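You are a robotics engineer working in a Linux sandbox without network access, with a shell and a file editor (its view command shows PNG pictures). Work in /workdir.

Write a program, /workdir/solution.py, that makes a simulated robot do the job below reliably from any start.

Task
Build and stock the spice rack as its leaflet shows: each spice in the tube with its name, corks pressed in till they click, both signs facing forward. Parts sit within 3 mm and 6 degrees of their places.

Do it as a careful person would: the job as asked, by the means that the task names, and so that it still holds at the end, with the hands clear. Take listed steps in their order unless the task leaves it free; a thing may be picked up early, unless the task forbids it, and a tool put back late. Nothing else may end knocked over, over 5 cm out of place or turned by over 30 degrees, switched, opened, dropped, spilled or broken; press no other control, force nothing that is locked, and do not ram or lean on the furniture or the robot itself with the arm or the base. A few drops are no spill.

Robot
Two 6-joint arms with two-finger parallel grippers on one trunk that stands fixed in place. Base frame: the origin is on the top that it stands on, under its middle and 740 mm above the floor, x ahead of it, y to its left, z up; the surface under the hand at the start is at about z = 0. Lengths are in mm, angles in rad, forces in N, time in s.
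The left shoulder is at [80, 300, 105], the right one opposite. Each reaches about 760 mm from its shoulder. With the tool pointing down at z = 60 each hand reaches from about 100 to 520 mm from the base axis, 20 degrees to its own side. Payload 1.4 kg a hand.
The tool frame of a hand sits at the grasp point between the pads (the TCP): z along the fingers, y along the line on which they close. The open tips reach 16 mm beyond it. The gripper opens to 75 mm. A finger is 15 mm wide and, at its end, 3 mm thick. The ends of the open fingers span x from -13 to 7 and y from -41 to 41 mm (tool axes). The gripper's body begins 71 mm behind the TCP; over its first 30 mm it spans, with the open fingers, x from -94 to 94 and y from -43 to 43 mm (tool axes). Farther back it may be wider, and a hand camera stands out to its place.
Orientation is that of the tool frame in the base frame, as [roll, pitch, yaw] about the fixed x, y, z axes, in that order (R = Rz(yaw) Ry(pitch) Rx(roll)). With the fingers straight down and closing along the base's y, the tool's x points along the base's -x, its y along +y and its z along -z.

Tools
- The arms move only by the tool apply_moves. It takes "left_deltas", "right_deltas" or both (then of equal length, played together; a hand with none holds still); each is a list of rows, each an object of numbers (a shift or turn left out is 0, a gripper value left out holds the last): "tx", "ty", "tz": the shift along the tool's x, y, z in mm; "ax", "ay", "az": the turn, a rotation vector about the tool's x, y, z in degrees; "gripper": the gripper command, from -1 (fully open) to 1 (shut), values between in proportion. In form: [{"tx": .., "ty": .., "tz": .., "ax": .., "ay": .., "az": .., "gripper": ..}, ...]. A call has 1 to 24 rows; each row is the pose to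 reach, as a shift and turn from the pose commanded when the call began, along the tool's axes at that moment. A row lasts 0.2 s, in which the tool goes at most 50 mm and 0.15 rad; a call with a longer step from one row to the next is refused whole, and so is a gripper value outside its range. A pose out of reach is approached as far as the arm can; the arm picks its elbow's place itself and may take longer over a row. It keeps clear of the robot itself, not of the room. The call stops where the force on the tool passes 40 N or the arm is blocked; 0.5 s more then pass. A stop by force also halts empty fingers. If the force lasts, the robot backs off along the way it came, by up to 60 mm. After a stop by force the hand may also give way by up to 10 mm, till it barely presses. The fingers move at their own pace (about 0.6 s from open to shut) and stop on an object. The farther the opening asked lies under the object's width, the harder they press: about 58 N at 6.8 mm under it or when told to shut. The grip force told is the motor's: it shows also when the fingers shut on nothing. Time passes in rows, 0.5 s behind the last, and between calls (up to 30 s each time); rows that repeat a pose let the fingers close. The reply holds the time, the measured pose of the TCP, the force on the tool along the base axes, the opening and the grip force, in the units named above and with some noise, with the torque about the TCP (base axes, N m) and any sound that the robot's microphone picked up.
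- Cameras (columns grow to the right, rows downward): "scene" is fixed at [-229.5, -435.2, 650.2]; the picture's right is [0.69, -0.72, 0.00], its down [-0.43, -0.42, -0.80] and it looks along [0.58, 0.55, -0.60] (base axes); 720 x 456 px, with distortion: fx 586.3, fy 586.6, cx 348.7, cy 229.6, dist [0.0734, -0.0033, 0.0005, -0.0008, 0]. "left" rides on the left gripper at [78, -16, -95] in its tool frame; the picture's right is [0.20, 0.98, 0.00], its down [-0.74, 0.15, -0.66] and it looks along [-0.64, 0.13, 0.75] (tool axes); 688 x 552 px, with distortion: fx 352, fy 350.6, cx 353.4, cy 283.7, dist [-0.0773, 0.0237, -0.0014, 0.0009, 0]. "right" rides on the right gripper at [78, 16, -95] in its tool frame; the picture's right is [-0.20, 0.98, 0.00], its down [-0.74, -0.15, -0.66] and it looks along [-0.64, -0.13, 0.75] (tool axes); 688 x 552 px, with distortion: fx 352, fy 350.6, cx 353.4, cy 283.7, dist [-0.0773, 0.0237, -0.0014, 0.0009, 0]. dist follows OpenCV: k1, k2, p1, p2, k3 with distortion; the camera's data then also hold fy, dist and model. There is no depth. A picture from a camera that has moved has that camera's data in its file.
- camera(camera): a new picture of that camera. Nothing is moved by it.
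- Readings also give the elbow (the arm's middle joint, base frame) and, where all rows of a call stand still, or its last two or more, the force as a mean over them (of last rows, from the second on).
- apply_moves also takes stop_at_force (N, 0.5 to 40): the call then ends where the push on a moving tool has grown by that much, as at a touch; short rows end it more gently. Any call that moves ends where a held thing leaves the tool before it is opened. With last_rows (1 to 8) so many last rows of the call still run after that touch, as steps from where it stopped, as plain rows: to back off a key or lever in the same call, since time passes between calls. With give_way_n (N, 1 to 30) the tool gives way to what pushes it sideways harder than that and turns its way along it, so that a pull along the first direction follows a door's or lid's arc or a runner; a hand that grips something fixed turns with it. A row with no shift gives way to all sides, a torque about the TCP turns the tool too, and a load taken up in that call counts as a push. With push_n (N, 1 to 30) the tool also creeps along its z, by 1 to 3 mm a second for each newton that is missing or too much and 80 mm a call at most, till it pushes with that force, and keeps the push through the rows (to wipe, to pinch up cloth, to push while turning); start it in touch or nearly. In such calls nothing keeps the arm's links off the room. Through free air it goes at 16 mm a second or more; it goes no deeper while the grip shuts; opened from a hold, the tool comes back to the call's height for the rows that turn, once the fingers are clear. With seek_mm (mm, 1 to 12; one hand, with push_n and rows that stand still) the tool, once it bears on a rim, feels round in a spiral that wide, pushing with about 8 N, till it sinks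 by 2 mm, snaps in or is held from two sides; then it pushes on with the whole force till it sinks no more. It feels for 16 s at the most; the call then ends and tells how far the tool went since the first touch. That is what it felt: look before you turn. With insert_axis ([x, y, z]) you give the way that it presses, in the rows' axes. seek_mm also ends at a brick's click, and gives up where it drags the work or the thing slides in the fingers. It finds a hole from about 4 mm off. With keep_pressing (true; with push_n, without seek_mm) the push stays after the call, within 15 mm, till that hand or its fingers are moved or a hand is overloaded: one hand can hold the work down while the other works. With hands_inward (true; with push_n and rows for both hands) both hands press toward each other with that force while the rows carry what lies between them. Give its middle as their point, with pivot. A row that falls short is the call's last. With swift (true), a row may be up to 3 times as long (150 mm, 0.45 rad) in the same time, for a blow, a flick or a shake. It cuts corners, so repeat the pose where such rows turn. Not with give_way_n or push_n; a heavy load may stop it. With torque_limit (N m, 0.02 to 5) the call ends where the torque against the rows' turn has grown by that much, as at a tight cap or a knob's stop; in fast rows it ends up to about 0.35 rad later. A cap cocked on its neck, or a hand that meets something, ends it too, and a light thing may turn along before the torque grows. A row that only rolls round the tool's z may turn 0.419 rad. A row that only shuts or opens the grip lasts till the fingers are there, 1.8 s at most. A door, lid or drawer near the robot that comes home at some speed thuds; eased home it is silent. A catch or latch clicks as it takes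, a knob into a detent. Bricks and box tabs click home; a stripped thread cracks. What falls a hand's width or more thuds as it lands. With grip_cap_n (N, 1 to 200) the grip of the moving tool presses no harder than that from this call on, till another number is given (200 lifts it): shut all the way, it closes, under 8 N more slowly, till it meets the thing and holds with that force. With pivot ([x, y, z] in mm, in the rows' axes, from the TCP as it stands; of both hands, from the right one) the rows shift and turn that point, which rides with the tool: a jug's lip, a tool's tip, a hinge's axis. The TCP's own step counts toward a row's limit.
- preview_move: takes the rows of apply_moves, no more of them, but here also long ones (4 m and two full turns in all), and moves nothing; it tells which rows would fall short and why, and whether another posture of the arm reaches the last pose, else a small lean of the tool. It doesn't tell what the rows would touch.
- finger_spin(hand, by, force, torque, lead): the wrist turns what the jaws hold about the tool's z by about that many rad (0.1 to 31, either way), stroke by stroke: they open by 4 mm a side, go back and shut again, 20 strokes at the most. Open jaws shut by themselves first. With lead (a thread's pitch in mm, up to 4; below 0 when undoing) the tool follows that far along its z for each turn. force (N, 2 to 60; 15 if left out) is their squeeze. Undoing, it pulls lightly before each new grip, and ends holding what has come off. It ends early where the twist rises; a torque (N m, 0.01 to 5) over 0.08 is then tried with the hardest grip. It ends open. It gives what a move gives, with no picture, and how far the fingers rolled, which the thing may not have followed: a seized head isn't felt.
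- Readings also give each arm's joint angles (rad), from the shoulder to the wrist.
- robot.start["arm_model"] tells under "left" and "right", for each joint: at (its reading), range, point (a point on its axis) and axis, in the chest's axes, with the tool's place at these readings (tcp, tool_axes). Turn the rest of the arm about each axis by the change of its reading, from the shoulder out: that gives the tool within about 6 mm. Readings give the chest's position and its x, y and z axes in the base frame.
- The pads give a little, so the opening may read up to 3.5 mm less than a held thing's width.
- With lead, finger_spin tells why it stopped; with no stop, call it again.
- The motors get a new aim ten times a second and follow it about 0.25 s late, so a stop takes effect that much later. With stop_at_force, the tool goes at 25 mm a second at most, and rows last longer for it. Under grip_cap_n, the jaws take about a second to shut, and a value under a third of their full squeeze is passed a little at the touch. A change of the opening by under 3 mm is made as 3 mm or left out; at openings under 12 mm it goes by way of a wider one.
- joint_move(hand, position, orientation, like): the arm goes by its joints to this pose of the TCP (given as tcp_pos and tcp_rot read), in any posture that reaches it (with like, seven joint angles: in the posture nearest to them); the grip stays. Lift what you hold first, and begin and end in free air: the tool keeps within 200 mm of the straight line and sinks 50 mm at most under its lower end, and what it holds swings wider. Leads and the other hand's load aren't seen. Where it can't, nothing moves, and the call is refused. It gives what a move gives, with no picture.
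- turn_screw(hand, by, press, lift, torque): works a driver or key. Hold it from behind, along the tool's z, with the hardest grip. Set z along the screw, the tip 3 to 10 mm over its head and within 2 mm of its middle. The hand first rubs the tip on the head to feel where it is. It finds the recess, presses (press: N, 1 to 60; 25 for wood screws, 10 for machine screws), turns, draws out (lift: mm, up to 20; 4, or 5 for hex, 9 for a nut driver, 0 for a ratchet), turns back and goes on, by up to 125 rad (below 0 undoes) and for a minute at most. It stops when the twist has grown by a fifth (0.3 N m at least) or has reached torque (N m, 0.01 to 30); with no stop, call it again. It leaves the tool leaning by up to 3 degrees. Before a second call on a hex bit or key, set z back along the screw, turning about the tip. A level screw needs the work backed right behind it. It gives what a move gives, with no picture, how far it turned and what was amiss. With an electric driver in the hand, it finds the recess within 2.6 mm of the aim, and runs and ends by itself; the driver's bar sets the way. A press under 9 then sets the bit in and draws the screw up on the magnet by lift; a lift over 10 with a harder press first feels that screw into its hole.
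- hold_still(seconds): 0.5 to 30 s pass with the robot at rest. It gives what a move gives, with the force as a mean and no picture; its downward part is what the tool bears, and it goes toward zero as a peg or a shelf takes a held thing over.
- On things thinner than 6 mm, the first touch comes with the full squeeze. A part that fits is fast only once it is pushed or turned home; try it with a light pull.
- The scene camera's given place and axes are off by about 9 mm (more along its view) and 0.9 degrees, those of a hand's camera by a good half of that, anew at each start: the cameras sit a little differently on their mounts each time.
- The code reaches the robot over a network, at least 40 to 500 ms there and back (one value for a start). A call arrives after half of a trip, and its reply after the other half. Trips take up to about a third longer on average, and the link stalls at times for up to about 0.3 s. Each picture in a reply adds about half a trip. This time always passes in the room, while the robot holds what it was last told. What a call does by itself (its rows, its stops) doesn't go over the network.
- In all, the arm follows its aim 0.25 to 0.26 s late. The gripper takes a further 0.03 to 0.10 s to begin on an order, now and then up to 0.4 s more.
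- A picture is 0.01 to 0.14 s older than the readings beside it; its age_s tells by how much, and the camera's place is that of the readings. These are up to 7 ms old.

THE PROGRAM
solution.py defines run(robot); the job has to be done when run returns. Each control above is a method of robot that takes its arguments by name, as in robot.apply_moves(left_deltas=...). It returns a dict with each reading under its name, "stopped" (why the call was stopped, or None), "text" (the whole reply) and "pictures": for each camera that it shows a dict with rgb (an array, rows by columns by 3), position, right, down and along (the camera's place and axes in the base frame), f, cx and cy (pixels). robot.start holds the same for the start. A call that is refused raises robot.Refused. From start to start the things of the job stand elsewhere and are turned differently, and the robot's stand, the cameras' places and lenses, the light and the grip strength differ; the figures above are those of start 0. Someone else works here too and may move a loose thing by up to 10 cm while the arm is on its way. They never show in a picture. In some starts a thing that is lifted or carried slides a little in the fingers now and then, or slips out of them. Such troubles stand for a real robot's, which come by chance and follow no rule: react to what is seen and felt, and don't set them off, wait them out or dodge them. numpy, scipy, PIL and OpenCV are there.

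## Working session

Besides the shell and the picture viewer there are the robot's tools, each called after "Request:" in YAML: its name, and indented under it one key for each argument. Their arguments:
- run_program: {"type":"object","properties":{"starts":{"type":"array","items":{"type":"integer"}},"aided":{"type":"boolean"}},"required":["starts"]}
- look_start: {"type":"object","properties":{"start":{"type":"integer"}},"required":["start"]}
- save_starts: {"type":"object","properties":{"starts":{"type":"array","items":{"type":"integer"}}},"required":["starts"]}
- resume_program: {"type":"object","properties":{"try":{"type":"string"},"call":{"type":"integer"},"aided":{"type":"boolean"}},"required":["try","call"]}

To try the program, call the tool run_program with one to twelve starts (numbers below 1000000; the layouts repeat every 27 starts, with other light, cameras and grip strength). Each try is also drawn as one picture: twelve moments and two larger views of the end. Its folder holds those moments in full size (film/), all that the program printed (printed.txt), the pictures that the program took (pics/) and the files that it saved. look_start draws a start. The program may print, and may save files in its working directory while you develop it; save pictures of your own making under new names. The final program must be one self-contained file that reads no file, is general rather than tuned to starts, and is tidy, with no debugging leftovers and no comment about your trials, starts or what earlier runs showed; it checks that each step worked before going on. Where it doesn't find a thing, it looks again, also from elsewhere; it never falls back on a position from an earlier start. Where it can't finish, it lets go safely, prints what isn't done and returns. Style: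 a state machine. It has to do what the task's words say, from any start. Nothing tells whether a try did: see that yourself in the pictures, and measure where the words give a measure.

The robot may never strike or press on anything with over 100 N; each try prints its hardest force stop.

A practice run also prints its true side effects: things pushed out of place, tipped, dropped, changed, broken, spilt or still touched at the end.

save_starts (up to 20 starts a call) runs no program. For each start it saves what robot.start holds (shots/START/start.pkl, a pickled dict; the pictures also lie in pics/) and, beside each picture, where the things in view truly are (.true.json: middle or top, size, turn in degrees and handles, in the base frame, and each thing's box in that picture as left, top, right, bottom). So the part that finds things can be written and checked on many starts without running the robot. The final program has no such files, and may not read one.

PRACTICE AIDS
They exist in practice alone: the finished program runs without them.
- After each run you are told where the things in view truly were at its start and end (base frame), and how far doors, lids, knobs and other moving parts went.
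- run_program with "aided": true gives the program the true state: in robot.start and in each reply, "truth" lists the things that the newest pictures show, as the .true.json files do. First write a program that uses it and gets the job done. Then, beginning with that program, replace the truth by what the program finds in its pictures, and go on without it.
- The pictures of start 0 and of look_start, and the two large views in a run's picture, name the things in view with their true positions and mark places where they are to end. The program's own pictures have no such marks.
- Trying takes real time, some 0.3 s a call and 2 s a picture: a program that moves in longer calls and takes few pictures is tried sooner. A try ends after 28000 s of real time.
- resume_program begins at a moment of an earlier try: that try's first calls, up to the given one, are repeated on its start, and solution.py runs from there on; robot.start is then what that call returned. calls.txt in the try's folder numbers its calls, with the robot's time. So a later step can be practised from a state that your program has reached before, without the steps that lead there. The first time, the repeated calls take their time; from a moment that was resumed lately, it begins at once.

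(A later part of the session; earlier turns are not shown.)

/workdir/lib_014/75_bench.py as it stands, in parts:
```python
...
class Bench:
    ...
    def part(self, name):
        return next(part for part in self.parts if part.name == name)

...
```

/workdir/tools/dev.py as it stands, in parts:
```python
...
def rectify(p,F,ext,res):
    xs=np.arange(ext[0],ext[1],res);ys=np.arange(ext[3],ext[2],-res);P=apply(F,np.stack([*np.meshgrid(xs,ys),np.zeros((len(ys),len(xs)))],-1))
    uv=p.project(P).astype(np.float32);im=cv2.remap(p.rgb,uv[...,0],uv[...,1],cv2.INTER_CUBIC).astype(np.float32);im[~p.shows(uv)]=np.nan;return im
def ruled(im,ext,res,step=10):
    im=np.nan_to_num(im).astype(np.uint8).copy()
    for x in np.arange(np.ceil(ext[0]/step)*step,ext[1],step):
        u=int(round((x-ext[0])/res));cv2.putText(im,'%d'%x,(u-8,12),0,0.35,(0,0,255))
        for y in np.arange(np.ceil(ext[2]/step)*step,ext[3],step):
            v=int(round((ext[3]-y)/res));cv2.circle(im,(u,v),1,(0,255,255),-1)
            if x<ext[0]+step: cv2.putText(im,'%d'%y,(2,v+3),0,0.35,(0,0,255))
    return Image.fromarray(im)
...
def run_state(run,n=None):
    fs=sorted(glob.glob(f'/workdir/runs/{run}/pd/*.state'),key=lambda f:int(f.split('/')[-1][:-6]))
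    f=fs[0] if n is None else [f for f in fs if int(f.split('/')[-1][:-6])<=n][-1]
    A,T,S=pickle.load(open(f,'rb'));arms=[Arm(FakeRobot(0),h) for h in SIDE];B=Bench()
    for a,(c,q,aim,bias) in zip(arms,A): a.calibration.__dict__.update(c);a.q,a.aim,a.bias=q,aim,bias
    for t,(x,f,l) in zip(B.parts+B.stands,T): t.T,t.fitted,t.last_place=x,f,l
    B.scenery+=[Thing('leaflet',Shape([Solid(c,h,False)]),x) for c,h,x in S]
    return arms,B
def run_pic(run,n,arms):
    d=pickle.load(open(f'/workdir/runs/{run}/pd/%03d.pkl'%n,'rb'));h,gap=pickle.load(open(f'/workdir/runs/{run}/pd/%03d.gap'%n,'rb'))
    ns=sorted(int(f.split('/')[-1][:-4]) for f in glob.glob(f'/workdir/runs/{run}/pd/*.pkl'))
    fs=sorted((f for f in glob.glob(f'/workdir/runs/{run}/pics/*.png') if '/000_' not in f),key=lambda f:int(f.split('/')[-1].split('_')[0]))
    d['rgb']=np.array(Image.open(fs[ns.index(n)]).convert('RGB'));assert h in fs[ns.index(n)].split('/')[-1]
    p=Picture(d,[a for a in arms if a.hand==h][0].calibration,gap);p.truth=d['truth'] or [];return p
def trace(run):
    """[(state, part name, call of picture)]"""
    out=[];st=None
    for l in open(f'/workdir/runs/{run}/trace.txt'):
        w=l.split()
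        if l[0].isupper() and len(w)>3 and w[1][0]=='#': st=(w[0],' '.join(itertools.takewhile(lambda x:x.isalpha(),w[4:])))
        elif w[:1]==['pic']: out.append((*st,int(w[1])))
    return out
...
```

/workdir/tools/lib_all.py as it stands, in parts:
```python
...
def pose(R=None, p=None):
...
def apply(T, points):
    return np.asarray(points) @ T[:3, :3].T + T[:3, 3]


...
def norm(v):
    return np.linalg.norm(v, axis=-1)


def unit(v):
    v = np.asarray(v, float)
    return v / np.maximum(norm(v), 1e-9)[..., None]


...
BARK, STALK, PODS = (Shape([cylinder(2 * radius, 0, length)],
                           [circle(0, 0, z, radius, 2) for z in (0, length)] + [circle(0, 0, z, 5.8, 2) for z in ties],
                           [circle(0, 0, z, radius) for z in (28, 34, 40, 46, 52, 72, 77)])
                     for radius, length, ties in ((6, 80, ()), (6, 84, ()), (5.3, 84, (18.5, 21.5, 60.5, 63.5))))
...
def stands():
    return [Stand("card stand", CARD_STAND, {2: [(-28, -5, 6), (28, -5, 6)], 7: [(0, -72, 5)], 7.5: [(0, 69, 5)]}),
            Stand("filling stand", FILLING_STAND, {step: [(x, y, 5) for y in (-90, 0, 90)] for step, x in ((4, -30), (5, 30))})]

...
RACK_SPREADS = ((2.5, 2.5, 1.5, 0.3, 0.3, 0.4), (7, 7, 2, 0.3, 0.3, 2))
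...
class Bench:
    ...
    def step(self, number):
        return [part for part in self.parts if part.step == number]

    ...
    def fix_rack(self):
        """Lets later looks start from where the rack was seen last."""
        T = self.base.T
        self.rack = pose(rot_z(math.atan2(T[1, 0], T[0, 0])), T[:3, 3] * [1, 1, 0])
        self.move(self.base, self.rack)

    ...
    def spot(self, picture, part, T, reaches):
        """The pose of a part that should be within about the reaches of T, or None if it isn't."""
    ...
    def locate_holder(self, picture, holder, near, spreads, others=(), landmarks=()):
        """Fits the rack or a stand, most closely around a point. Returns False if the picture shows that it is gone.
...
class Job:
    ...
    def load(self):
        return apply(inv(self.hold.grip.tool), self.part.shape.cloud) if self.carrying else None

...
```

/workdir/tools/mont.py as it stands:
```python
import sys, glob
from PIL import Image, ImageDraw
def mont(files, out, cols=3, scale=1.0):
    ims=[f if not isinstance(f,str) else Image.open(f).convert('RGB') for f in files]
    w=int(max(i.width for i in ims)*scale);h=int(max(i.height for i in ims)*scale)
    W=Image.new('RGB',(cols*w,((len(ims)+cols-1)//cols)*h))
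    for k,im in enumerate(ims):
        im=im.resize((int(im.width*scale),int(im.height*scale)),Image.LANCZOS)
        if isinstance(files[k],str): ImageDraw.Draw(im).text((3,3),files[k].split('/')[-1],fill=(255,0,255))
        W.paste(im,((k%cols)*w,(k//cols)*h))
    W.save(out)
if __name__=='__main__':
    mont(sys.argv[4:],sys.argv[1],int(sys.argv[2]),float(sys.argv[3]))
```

```bash
cd /workdir; cat > tools/sp2.py <<'EOF'
import pickle,glob,sys,re,os
import numpy as np
N={'cinnamon':('long cinnamon bark',-52),'vanilla':('vanilla pod bundle',0),'lemongrass':('lemongrass stalk',52)}
ALL={k:[] for k in N}
for run in sorted(sum((glob.glob(f'runs/{a}_start*') for a in sys.argv[1:]),[])):
    st=None;P={k:[] for k in N};pressed={}
    for l in open(run+'/trace.txt'):
        w=l.split()
        if l[0].isupper() and len(w)>4 and w[1][0]=='#': st=(w[0],w[4])
        if w[:1]==['pic'] and st and st[1] in N and st[0] in('AIM','CHECK'): P[st[1]].append((st[0],int(w[1])))
    o=run[5:]
    for k,v in P.items():
        rows=[]
        aims=[p for s,p in v if s=='AIM'];ch=[p for s,p in v if s=='CHECK']
        if len(aims)<3 or not ch: continue
        for pic in (aims[-2],aims[-1],ch[0]):
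            d=pickle.load(open(f'{run}/pd/{pic:03d}.pkl','rb'));tr=d['truth'] or []
            b=[t for t in tr if t['name']=='rack base'];s=[t for t in tr if t['name']==N[k][0]]
            if not b or not s: rows.append([np.nan]*4);continue
            y=np.radians(b[0]['yaw']);seat=np.array(b[0]['centre'][:2])+N[k][1]*np.array([np.cos(y),np.sin(y)])
            a=seat-[60,300];a/=np.hypot(*a);e=np.array(s[0]['centre'][:2])-seat
            rows.append([e@a,e@[-a[1],a[0]],s[0]['centre'][2],s[0]['tilt']])
        ALL[k].append(rows)
        o+=' | %s '%k[0]+' '.join('%.0f,%.0f/%.0f'%(r[0],r[1],r[3]) for r in rows)
    if os.environ.get('V'): print(o)
np.set_printoptions(precision=1,suppress=True)
for k,v in ALL.items():
    v=np.array(v);print(k,len(v),'mean',np.nanmean(v,0).tolist() and np.nanmean(v,0).ravel(),'\n   sd',np.nanstd(v,0).ravel(),'drop',np.nanmean(v[:,2]-v[:,1],0)[:2],np.nanstd(v[:,2]-v[:,1],0)[:2],'>3:',np.mean(np.hypot(v[:,2,0],v[:,2,1])>3).round(2))
EOF
V=1 python tools/sp2.py 031;python tools/sp2.py 028 030 031
```

```text
031_start137 | c -0,-1/0 -1,-1/0 -1,-1/0 | v -1,-0/1 -1,-1/1 0,-1/0 | l -4,-3/1 -4,-0/1 -4,-0/0
031_start139 | c 1,-0/1 1,1/0 2,2/0 | v -0,-1/1 -2,-0/0 -1,0/0 | l -2,-1/0 -2,1/1 -2,1/0
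031_start140 | c -1,-1/1 1,-1/1 1,-1/0 | v -3,-0/0 -3,-0/0 -4,-1/0 | l -4,0/1 -2,-2/1 -2,-2/0
031_start142 | c -1,-1/0 -1,1/0 0,1/0 | v -1,-1/1 -1,-1/1 -0,-1/0 | l -3,-0/1 -0,-1/1 -1,-1/0
031_start143 | c -0,-2/0 -1,-1/0 -1,0/0 | v -1,-2/1 -2,1/1 -2,-0/0 | l -2,-1/1 -4,-2/1 -4,-1/0
031_start145 | c -1,-1/0 -0,-2/1 -1,-2/0 | v -3,-1/1 -2,-1/0 -2,-1/0 | l -3,-2/0 -3,0/0 -3,0/1
031_start146 | c -1,0/0 0,0/0 0,0/0 | v 0,-1/0 -1,1/0 -1,1/0 | l -4,-2/0 -3,-1/1 -3,0/0
031_start147 | c -1,-2/0 -2,-1/1 -4,-0/0 | v -2,-0/1 -2,-1/1 -2,-3/0 | l -4,-1/1 -2,1/0 -2,1/0
031_start150 | c -1,-1/0 0,-1/0 0,-1/0 | v 0,-2/1 0,0/1 -1,1/0 | l -1,-2/1 -1,-1/1 -1,0/0
031_start153 | c -3,-0/0 -1,-1/0 -1,-1/0 | v -5,-1/1 -3,-0/0 -4,-1/0 | l -4,-1/2 -3,-1/2 -3,-1/0
031_start154 | c 0,-1/0 -0,-0/0 -0,-0/0 | v -1,-2/1 -2,-1/1 -2,-1/0 | l -3,-3/1 -2,1/1 -3,0/0
031_start181 | c -0,-0/0 -0,2/1 -0,2/0 | v -1,1/1 0,1/1 1,1/0 | l -3,-1/1 -3,0/1 -3,0/0
cinnamon 12 mean [ -0.7  -0.8 157.7   0.2  -0.3  -0.2  99.2   0.3  -0.6   0.1  54.    0. ] 
   sd [0.9 0.6 1.2 0.4 0.8 1.  1.3 0.5 1.4 1.2 0.  0. ] drop [-0.2  0.3] [0.9 0.5] >3: 0.08
vanilla 12 mean [ -1.5  -0.9 161.1   0.8  -1.5  -0.2  98.8   0.6  -1.5  -0.5  56.    0. ] 
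   sd [1.6 0.8 1.3 0.4 1.  0.9 1.  0.5 1.5 1.  0.  0. ] drop [-0.  -0.4] [0.7 0.7] >3: 0.25
lemongrass 12 mean [ -3.   -1.3 161.9   0.8  -2.4  -0.3  98.8   0.9  -2.6  -0.2  56.    0.1] 
   sd [1.  0.9 1.3 0.6 1.  0.8 1.6 0.5 0.9 0.8 0.  0.3] drop [-0.2  0.1] [0.4 0.5] >3: 0.33
cinnamon 36 mean [ -0.8  -0.8 157.8   0.3  -0.1  -0.1  99.1   0.3  -0.2  -0.   54.    0. ] 
   sd [1.  0.8 0.9 0.4 1.  0.9 1.  0.5 1.3 1.2 0.  0. ] drop [-0.1  0.1] [0.7 0.8] >3: 0.08
vanilla 36 mean [ -1.4  -0.7 160.8   0.7  -0.8  -0.4  98.    0.7  -0.7  -0.3  56.    0. ] 
   sd [1.3 1.  1.2 0.4 1.3 0.9 1.  0.5 1.6 1.3 0.  0. ] drop [0.2 0.1] [0.9 0.9] >3: 0.14
lemongrass 36 mean [ -2.7  -1.1 161.5   0.7  -2.   -0.3  98.4   0.8  -2.2  -0.2  56.    0. ] 
   sd [0.8 1.  1.  0.5 1.  1.  1.4 0.5 1.  1.2 0.  0.2] drop [-0.1  0. ] [0.7 0.7] >3: 0.28
```

```bash
cd /workdir; cat > /tmp/a.py <<'EOF'
from dev import *
ims=[]
for run in ('031_start153','031_start140'):
  arms,B=run_state(run,400)
  T=trace(run)
  for name,shape in (('cinnamon',BARK),('vanilla',PODS),('lemongrass',STALK)):
    pics=[p for s,n,p in T if n==name and s in('GRASP','AIM')]
    for n in (pics[0],pics[3]):
        p=run_pic(run,n,arms)
        im=cv2.imread(f'/workdir/runs/{run}/mk/%03d.jpg'%n)[...,::-1]
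        raw=p.rgb[::-1,::-1]
        c=raw[190:420,290:400]
        ims.append(np.vstack([cv2.resize(x[190:420,280:390],None,fx=2,fy=2,interpolation=cv2.INTER_CUBIC) for x in (raw,im)]))
Image.fromarray(np.hstack(ims[:6])).save('/workdir/view/a.png')
Image.fromarray(np.hstack(ims[6:])).save('/workdir/view/b.png')
EOF
tools/py /tmp/a.py
```

```text
(no output)
```

View /workdir/view/a.png

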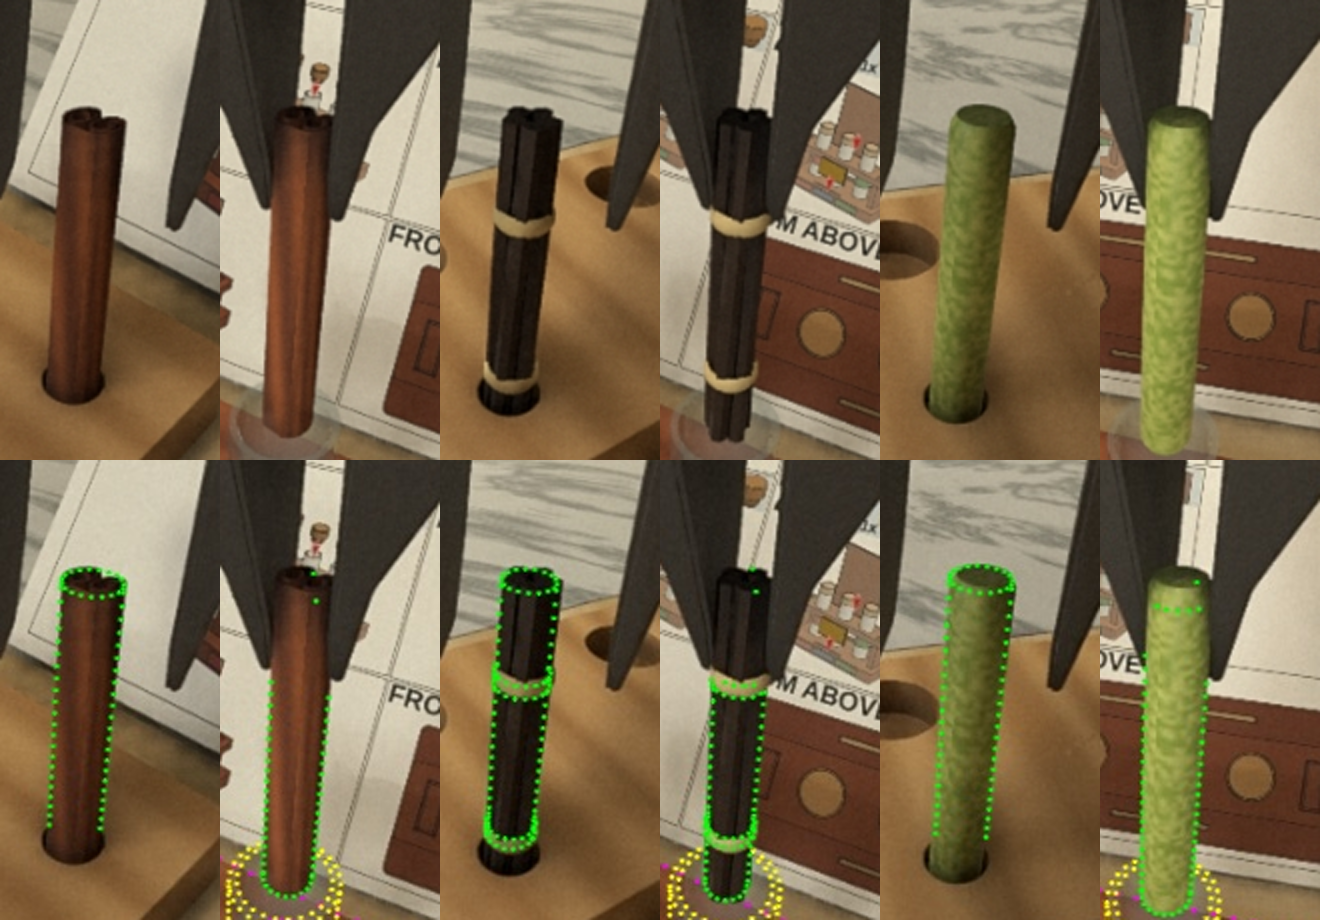

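```bash
cd /workdir; sed -n 95,219p lib/40_vision.py
```

```text
    def edge_strength(self, slack):
        """For each orientation, how clear an edge runs within so many pixels, from 0 to 255."""
        disc = cv2.getStructuringElement(cv2.MORPH_ELLIPSE, (2 * slack + 1, 2 * slack + 1))
        return np.stack([cv2.GaussianBlur(cv2.dilate((255 * e).astype(np.uint8), disc), (0, 0), 0.3 + slack / 2)
                         for e in edge_maps(self.smooth(), 0.03)])

    def edge_score(self, c, along, slack):
        """How clear the edges are at samples that are given in the camera's frame."""
        uv = self.pixels(c)
        d = along[..., :2] * c[..., 2:] - c[..., :2] * along[..., 2:]
        k = np.rint(np.arctan2(d[..., 1], d[..., 0]) * ORIENTATIONS / math.pi).astype(int) % ORIENTATIONS
        return self.edge_strength(slack)[(k, *self.index(uv))] / 255.0, uv

    def nearest_edges(self, uv, normal, reach):
        """For each pixel: the offset along its normal of the best edge near it, and that edge's weight."""
        d = np.arange(-reach - 1.5, reach + 1.6, 0.5)
        sideways = np.array([-1.5, 0, 1.5])[:, None, None, None] * (normal[:, ::-1] * [1, -1])[:, None]
        profile = sample(self.smooth(), uv[:, None] + d[:, None] * normal[:, None] + sideways).mean(0)
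        slope = norm(profile[:, 4:] - profile[:, :-4]) / (0.04 * (profile[:, 2:-2].mean(2) + 30))
        left, mid, right = slope[:, :-2], slope[:, 1:-1], slope[:, 2:]
        d = d[3:-3]
        merit = np.where((mid >= left) & (mid > right), mid / (mid + 4), 0) * np.exp(-(d / reach) ** 2)
        best = np.arange(len(uv)), merit.argmax(1)
        bend = np.minimum(left[best] - 2 * mid[best] + right[best], -1e-6)
        offset = d[best[1]] + np.clip(0.25 * (left[best] - right[best]) / bend, -0.25, 0.25)
        return offset, np.where(merit[best] > 0, mid[best] ** 2 / (mid[best] ** 2 + 1), 0)


@dataclass
class Fit:
    x: np.ndarray
    support: float
    count: int
    information: np.ndarray


def edge_terms(picture, edges, to_camera, x, reach):
    """The misses of edge samples in pixels, their weights and their slopes with respect to x."""
    T = to_camera(x)
    uv = picture.pixels(apply(T, edges[:, :3]))
    tangent = unit(picture.pixels(apply(T, edges[:, :3] + 0.1 * edges[:, 3:6])) - uv)
    normal = tangent[:, ::-1] * [1, -1]
    slopes = [((picture.pixels(apply(to_camera(x + 1e-4 * e), edges[:, :3])) - uv) * normal).sum(1) / 1e-4
              for e in np.eye(len(x))]
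    return *picture.nearest_edges(uv, normal, reach), np.array(slopes).T


def fit_edges(views, x, reaches=(4, 3, 2, 2), mean=0.0):
    """Fits x, in units of its prior's spread, to views given as (picture, edges, x -> pose in the camera)."""
    views = [view for view in views if len(view[1])]
    if not views:
        return Fit(x, 0.0, 0, np.eye(len(x)))
    for reach in reaches:
        miss, weight, J = map(np.concatenate, zip(*(edge_terms(*view, x, reach) for view in views)))
        step = np.zeros(len(x))
        for _ in range(6):
            w = 0.5 * weight / (1 + ((miss - J @ step) / (0.35 * reach)) ** 2) ** 2
            H = (J.T * w) @ J + np.eye(len(x))
            step = np.linalg.solve(H, J.T @ (w * miss) - (x - mean))
        x = x + step
    return Fit(x, float(np.mean(weight * np.exp(-((miss - J @ step) / 1.2) ** 2))), len(miss), H)


def search_edges(views, size, slacks, tries=600):
    """A random search for the x of fit_edges, which narrows round by round."""
    rng = np.random.default_rng(size)
    views = [view for view in views if len(view[1])]
    mean, cov, best = np.zeros(size), 1.5 * np.eye(size), np.zeros(size)
    for slack in slacks:
        xs = np.vstack([best, rng.multivariate_normal(mean, cov, tries)])
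        score = -0.3 * (xs ** 2).sum(1)
        for picture, edges, to_camera in views:
            few = edges[::len(edges) // 120 + 1]
            Ts = np.array([to_camera(x) for x in xs])
            R = Ts[:, :3, :3].transpose(0, 2, 1)
            score += picture.edge_score(few[:, :3] @ R + Ts[:, None, :3, 3], few[:, 3:6] @ R, slack)[0].sum(1)
        elite = xs[np.argsort(-score)[:tries // 25]]
        best, mean, cov = elite[0], elite.mean(0), 1.5 * np.cov(elite.T) + 0.03 * cov
    return best


def in_sight(picture, points, others):
    """Which points the picture shows, with neither the hand nor one of the other things in the way."""
    eye, uv = picture.T[:3, 3], picture.project(points)
    seen = picture.shows(uv) | picture.before_hand(points, uv)
    for other in others:
        if seen.any():
            into = inv(other.T)
            seen &= ~other.shape.hides(apply(into, eye), apply(into, points))
    return seen


def visible_edges(picture, shape, T, others):
    edges = shape.outline(apply(inv(T), picture.T[:3, 3]))
    return edges[in_sight(picture, apply(T, edges[:, :3]), others)]


def locate(pictures, shape, T, spread, others, slacks=(), frame=None):
    """Refines a pose, whose six spreads apply in its own frame or in the given one. Returns it with its fit."""
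    frame = T if frame is None else frame
    rest = inv(frame) @ T

    def at(x):
        return frame @ twist(x * spread) @ rest

    def views(x):
        return [(p, visible_edges(p, shape, at(x), others), lambda x, into=inv(p.T): into @ at(x)) for p in pictures]

    x = search_edges(views(np.zeros(6)), 6, slacks, 300) if slacks else np.zeros(6)
    fit = fit_edges(views(fit_edges(views(x), x, (5, 3)).x), x, (4, 3, 2, 2))
    return at(fit.x), fit


def locate_widely(picture, shape, T, spreads, others, frame, slacks=(6, 3)):
    """Like locate, with ever wider spreads (in mm and degrees). A wider one has to fit clearly better to win."""
    best = None
    for spread in spreads:
        found = locate([picture], shape, T, np.multiply(spread, [1, 1, 1, DEG, DEG, DEG]), others, slacks, frame)
        if best is None or found[1].support * min(found[1].count / (best[1].count + 1), 1) > best[1].support + 0.1:
            best = found
        if best[1].support > 0.75:
            break
        slacks = (slacks[0] + 4, *slacks)
    return best
```

```bash
cd /workdir; cat > /tmp/a.py <<'EOF'
from dev import *
# mean rectified pictures of the sticks in their holes, in the plane through the axis facing the camera
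out={};top=[]
runs=[r.split('/')[-1] for r in sorted(glob.glob('/workdir/runs/031_*'))]
for run in runs:
  T=trace(run)
  for k,name in enumerate(('cinnamon','vanilla','lemongrass')):
    n=[p for s,nm,p in T if nm==name and s=='GRASP'][0]
    arms,B=run_state(run,n);B.fix_rack()
    p=run_pic(run,n,arms);part=B.step(5)[k];st=B.stands[1]
    ok=[B.locate_holder(p,st,part.T[:3,3],RACK_SPREADS[:1]) for _ in range(2)]
    at=min((apply(st.T,np.array(a,float)) for a in st.places[5]),key=lambda a:norm(a-part.T[:3,3]))
    up=st.T[:3,2];side=unit(np.cross(at-p.T[:3,3],up));fw=np.cross(up,side)
    f=B.spot(p,part,pose(st.T[:3,:3],at),(1.5,));f=B.spot(p,part,f,(1.5,))
    out.setdefault(name,[]).append([(apply(f,72*Z)-at-72*up)@fw,(apply(f,72*Z)-at-72*up)@side,(f[:3,3]-at)@up])
    F=pose(np.c_[side,up,-fw],at)
    im=rectify(p,F,(-12,12,5,95),0.125)
    if run in runs[:4]: top.append(ruled(im,(-12,12,5,95),0.125,6))
for k,v in out.items(): print(k,np.mean(v,0),np.std(v,0))
Image.fromarray(np.hstack(top[2::3]+top[1::3][:2]+top[0:1])).save('/workdir/view/a.png')
EOF
tools/py /tmp/a.py
```

```text
cinnamon [-0.13  1.04  0.78] [0.5  0.71 0.8 ]
vanilla [-0.34  0.92  0.74] [0.8  0.96 1.01]
lemongrass [ 0.84  1.19 -0.14] [0.59 0.76 0.52]
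```

View /workdir/view/a.png

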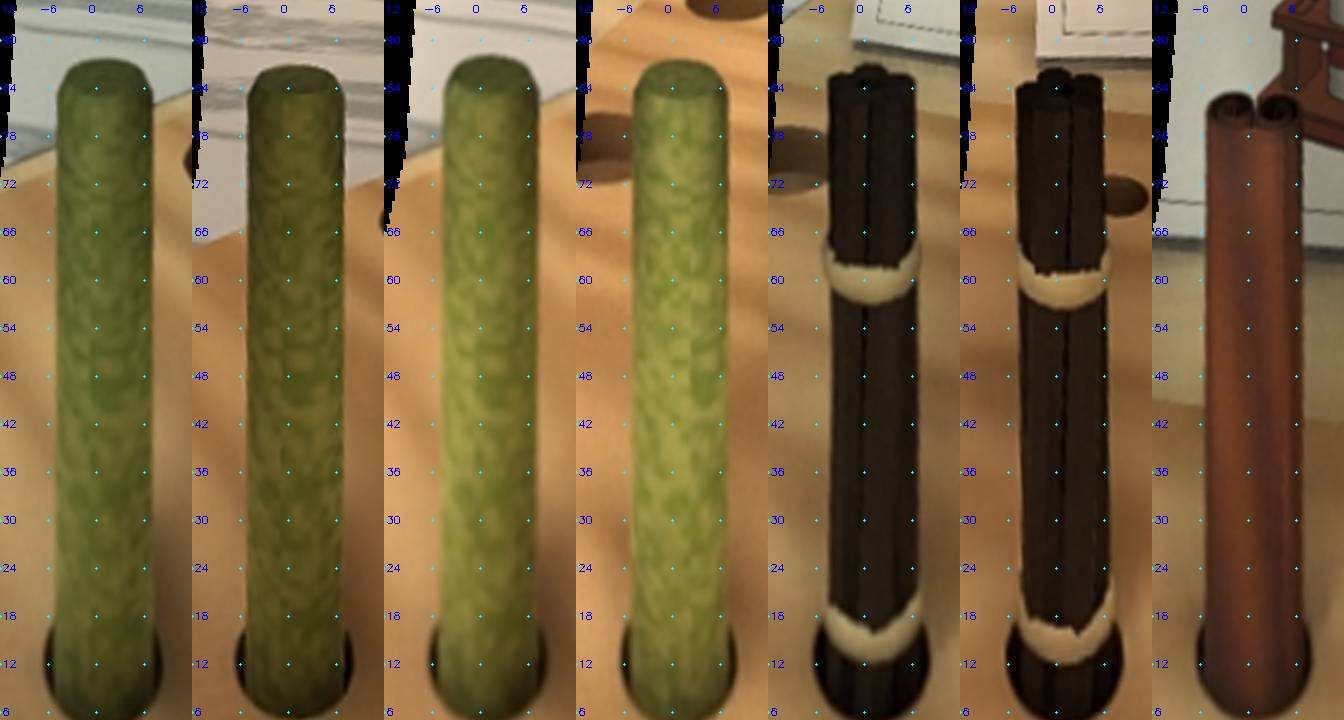

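```bash
cd /workdir && ls && cp -r lib lib_031 && wc -l lib/*.py
```

```text
lib
lib_014
lib_019
lib_025
lib_028
lib_030
lib_old_e3
pics
runs
shots
solution.py
src
start0
tools
trace.txt
view
   220 lib/10_geometry.py
    68 lib/20_hand.py
   149 lib/30_shapes.py
   219 lib/40_vision.py
   194 lib/50_calibrate.py
   229 lib/60_parts.py
   193 lib/65_find.py
   192 lib/70_arm.py
   312 lib/75_bench.py
   435 lib/80_plan.py
   597 lib/90_job.py
  2808 total
```

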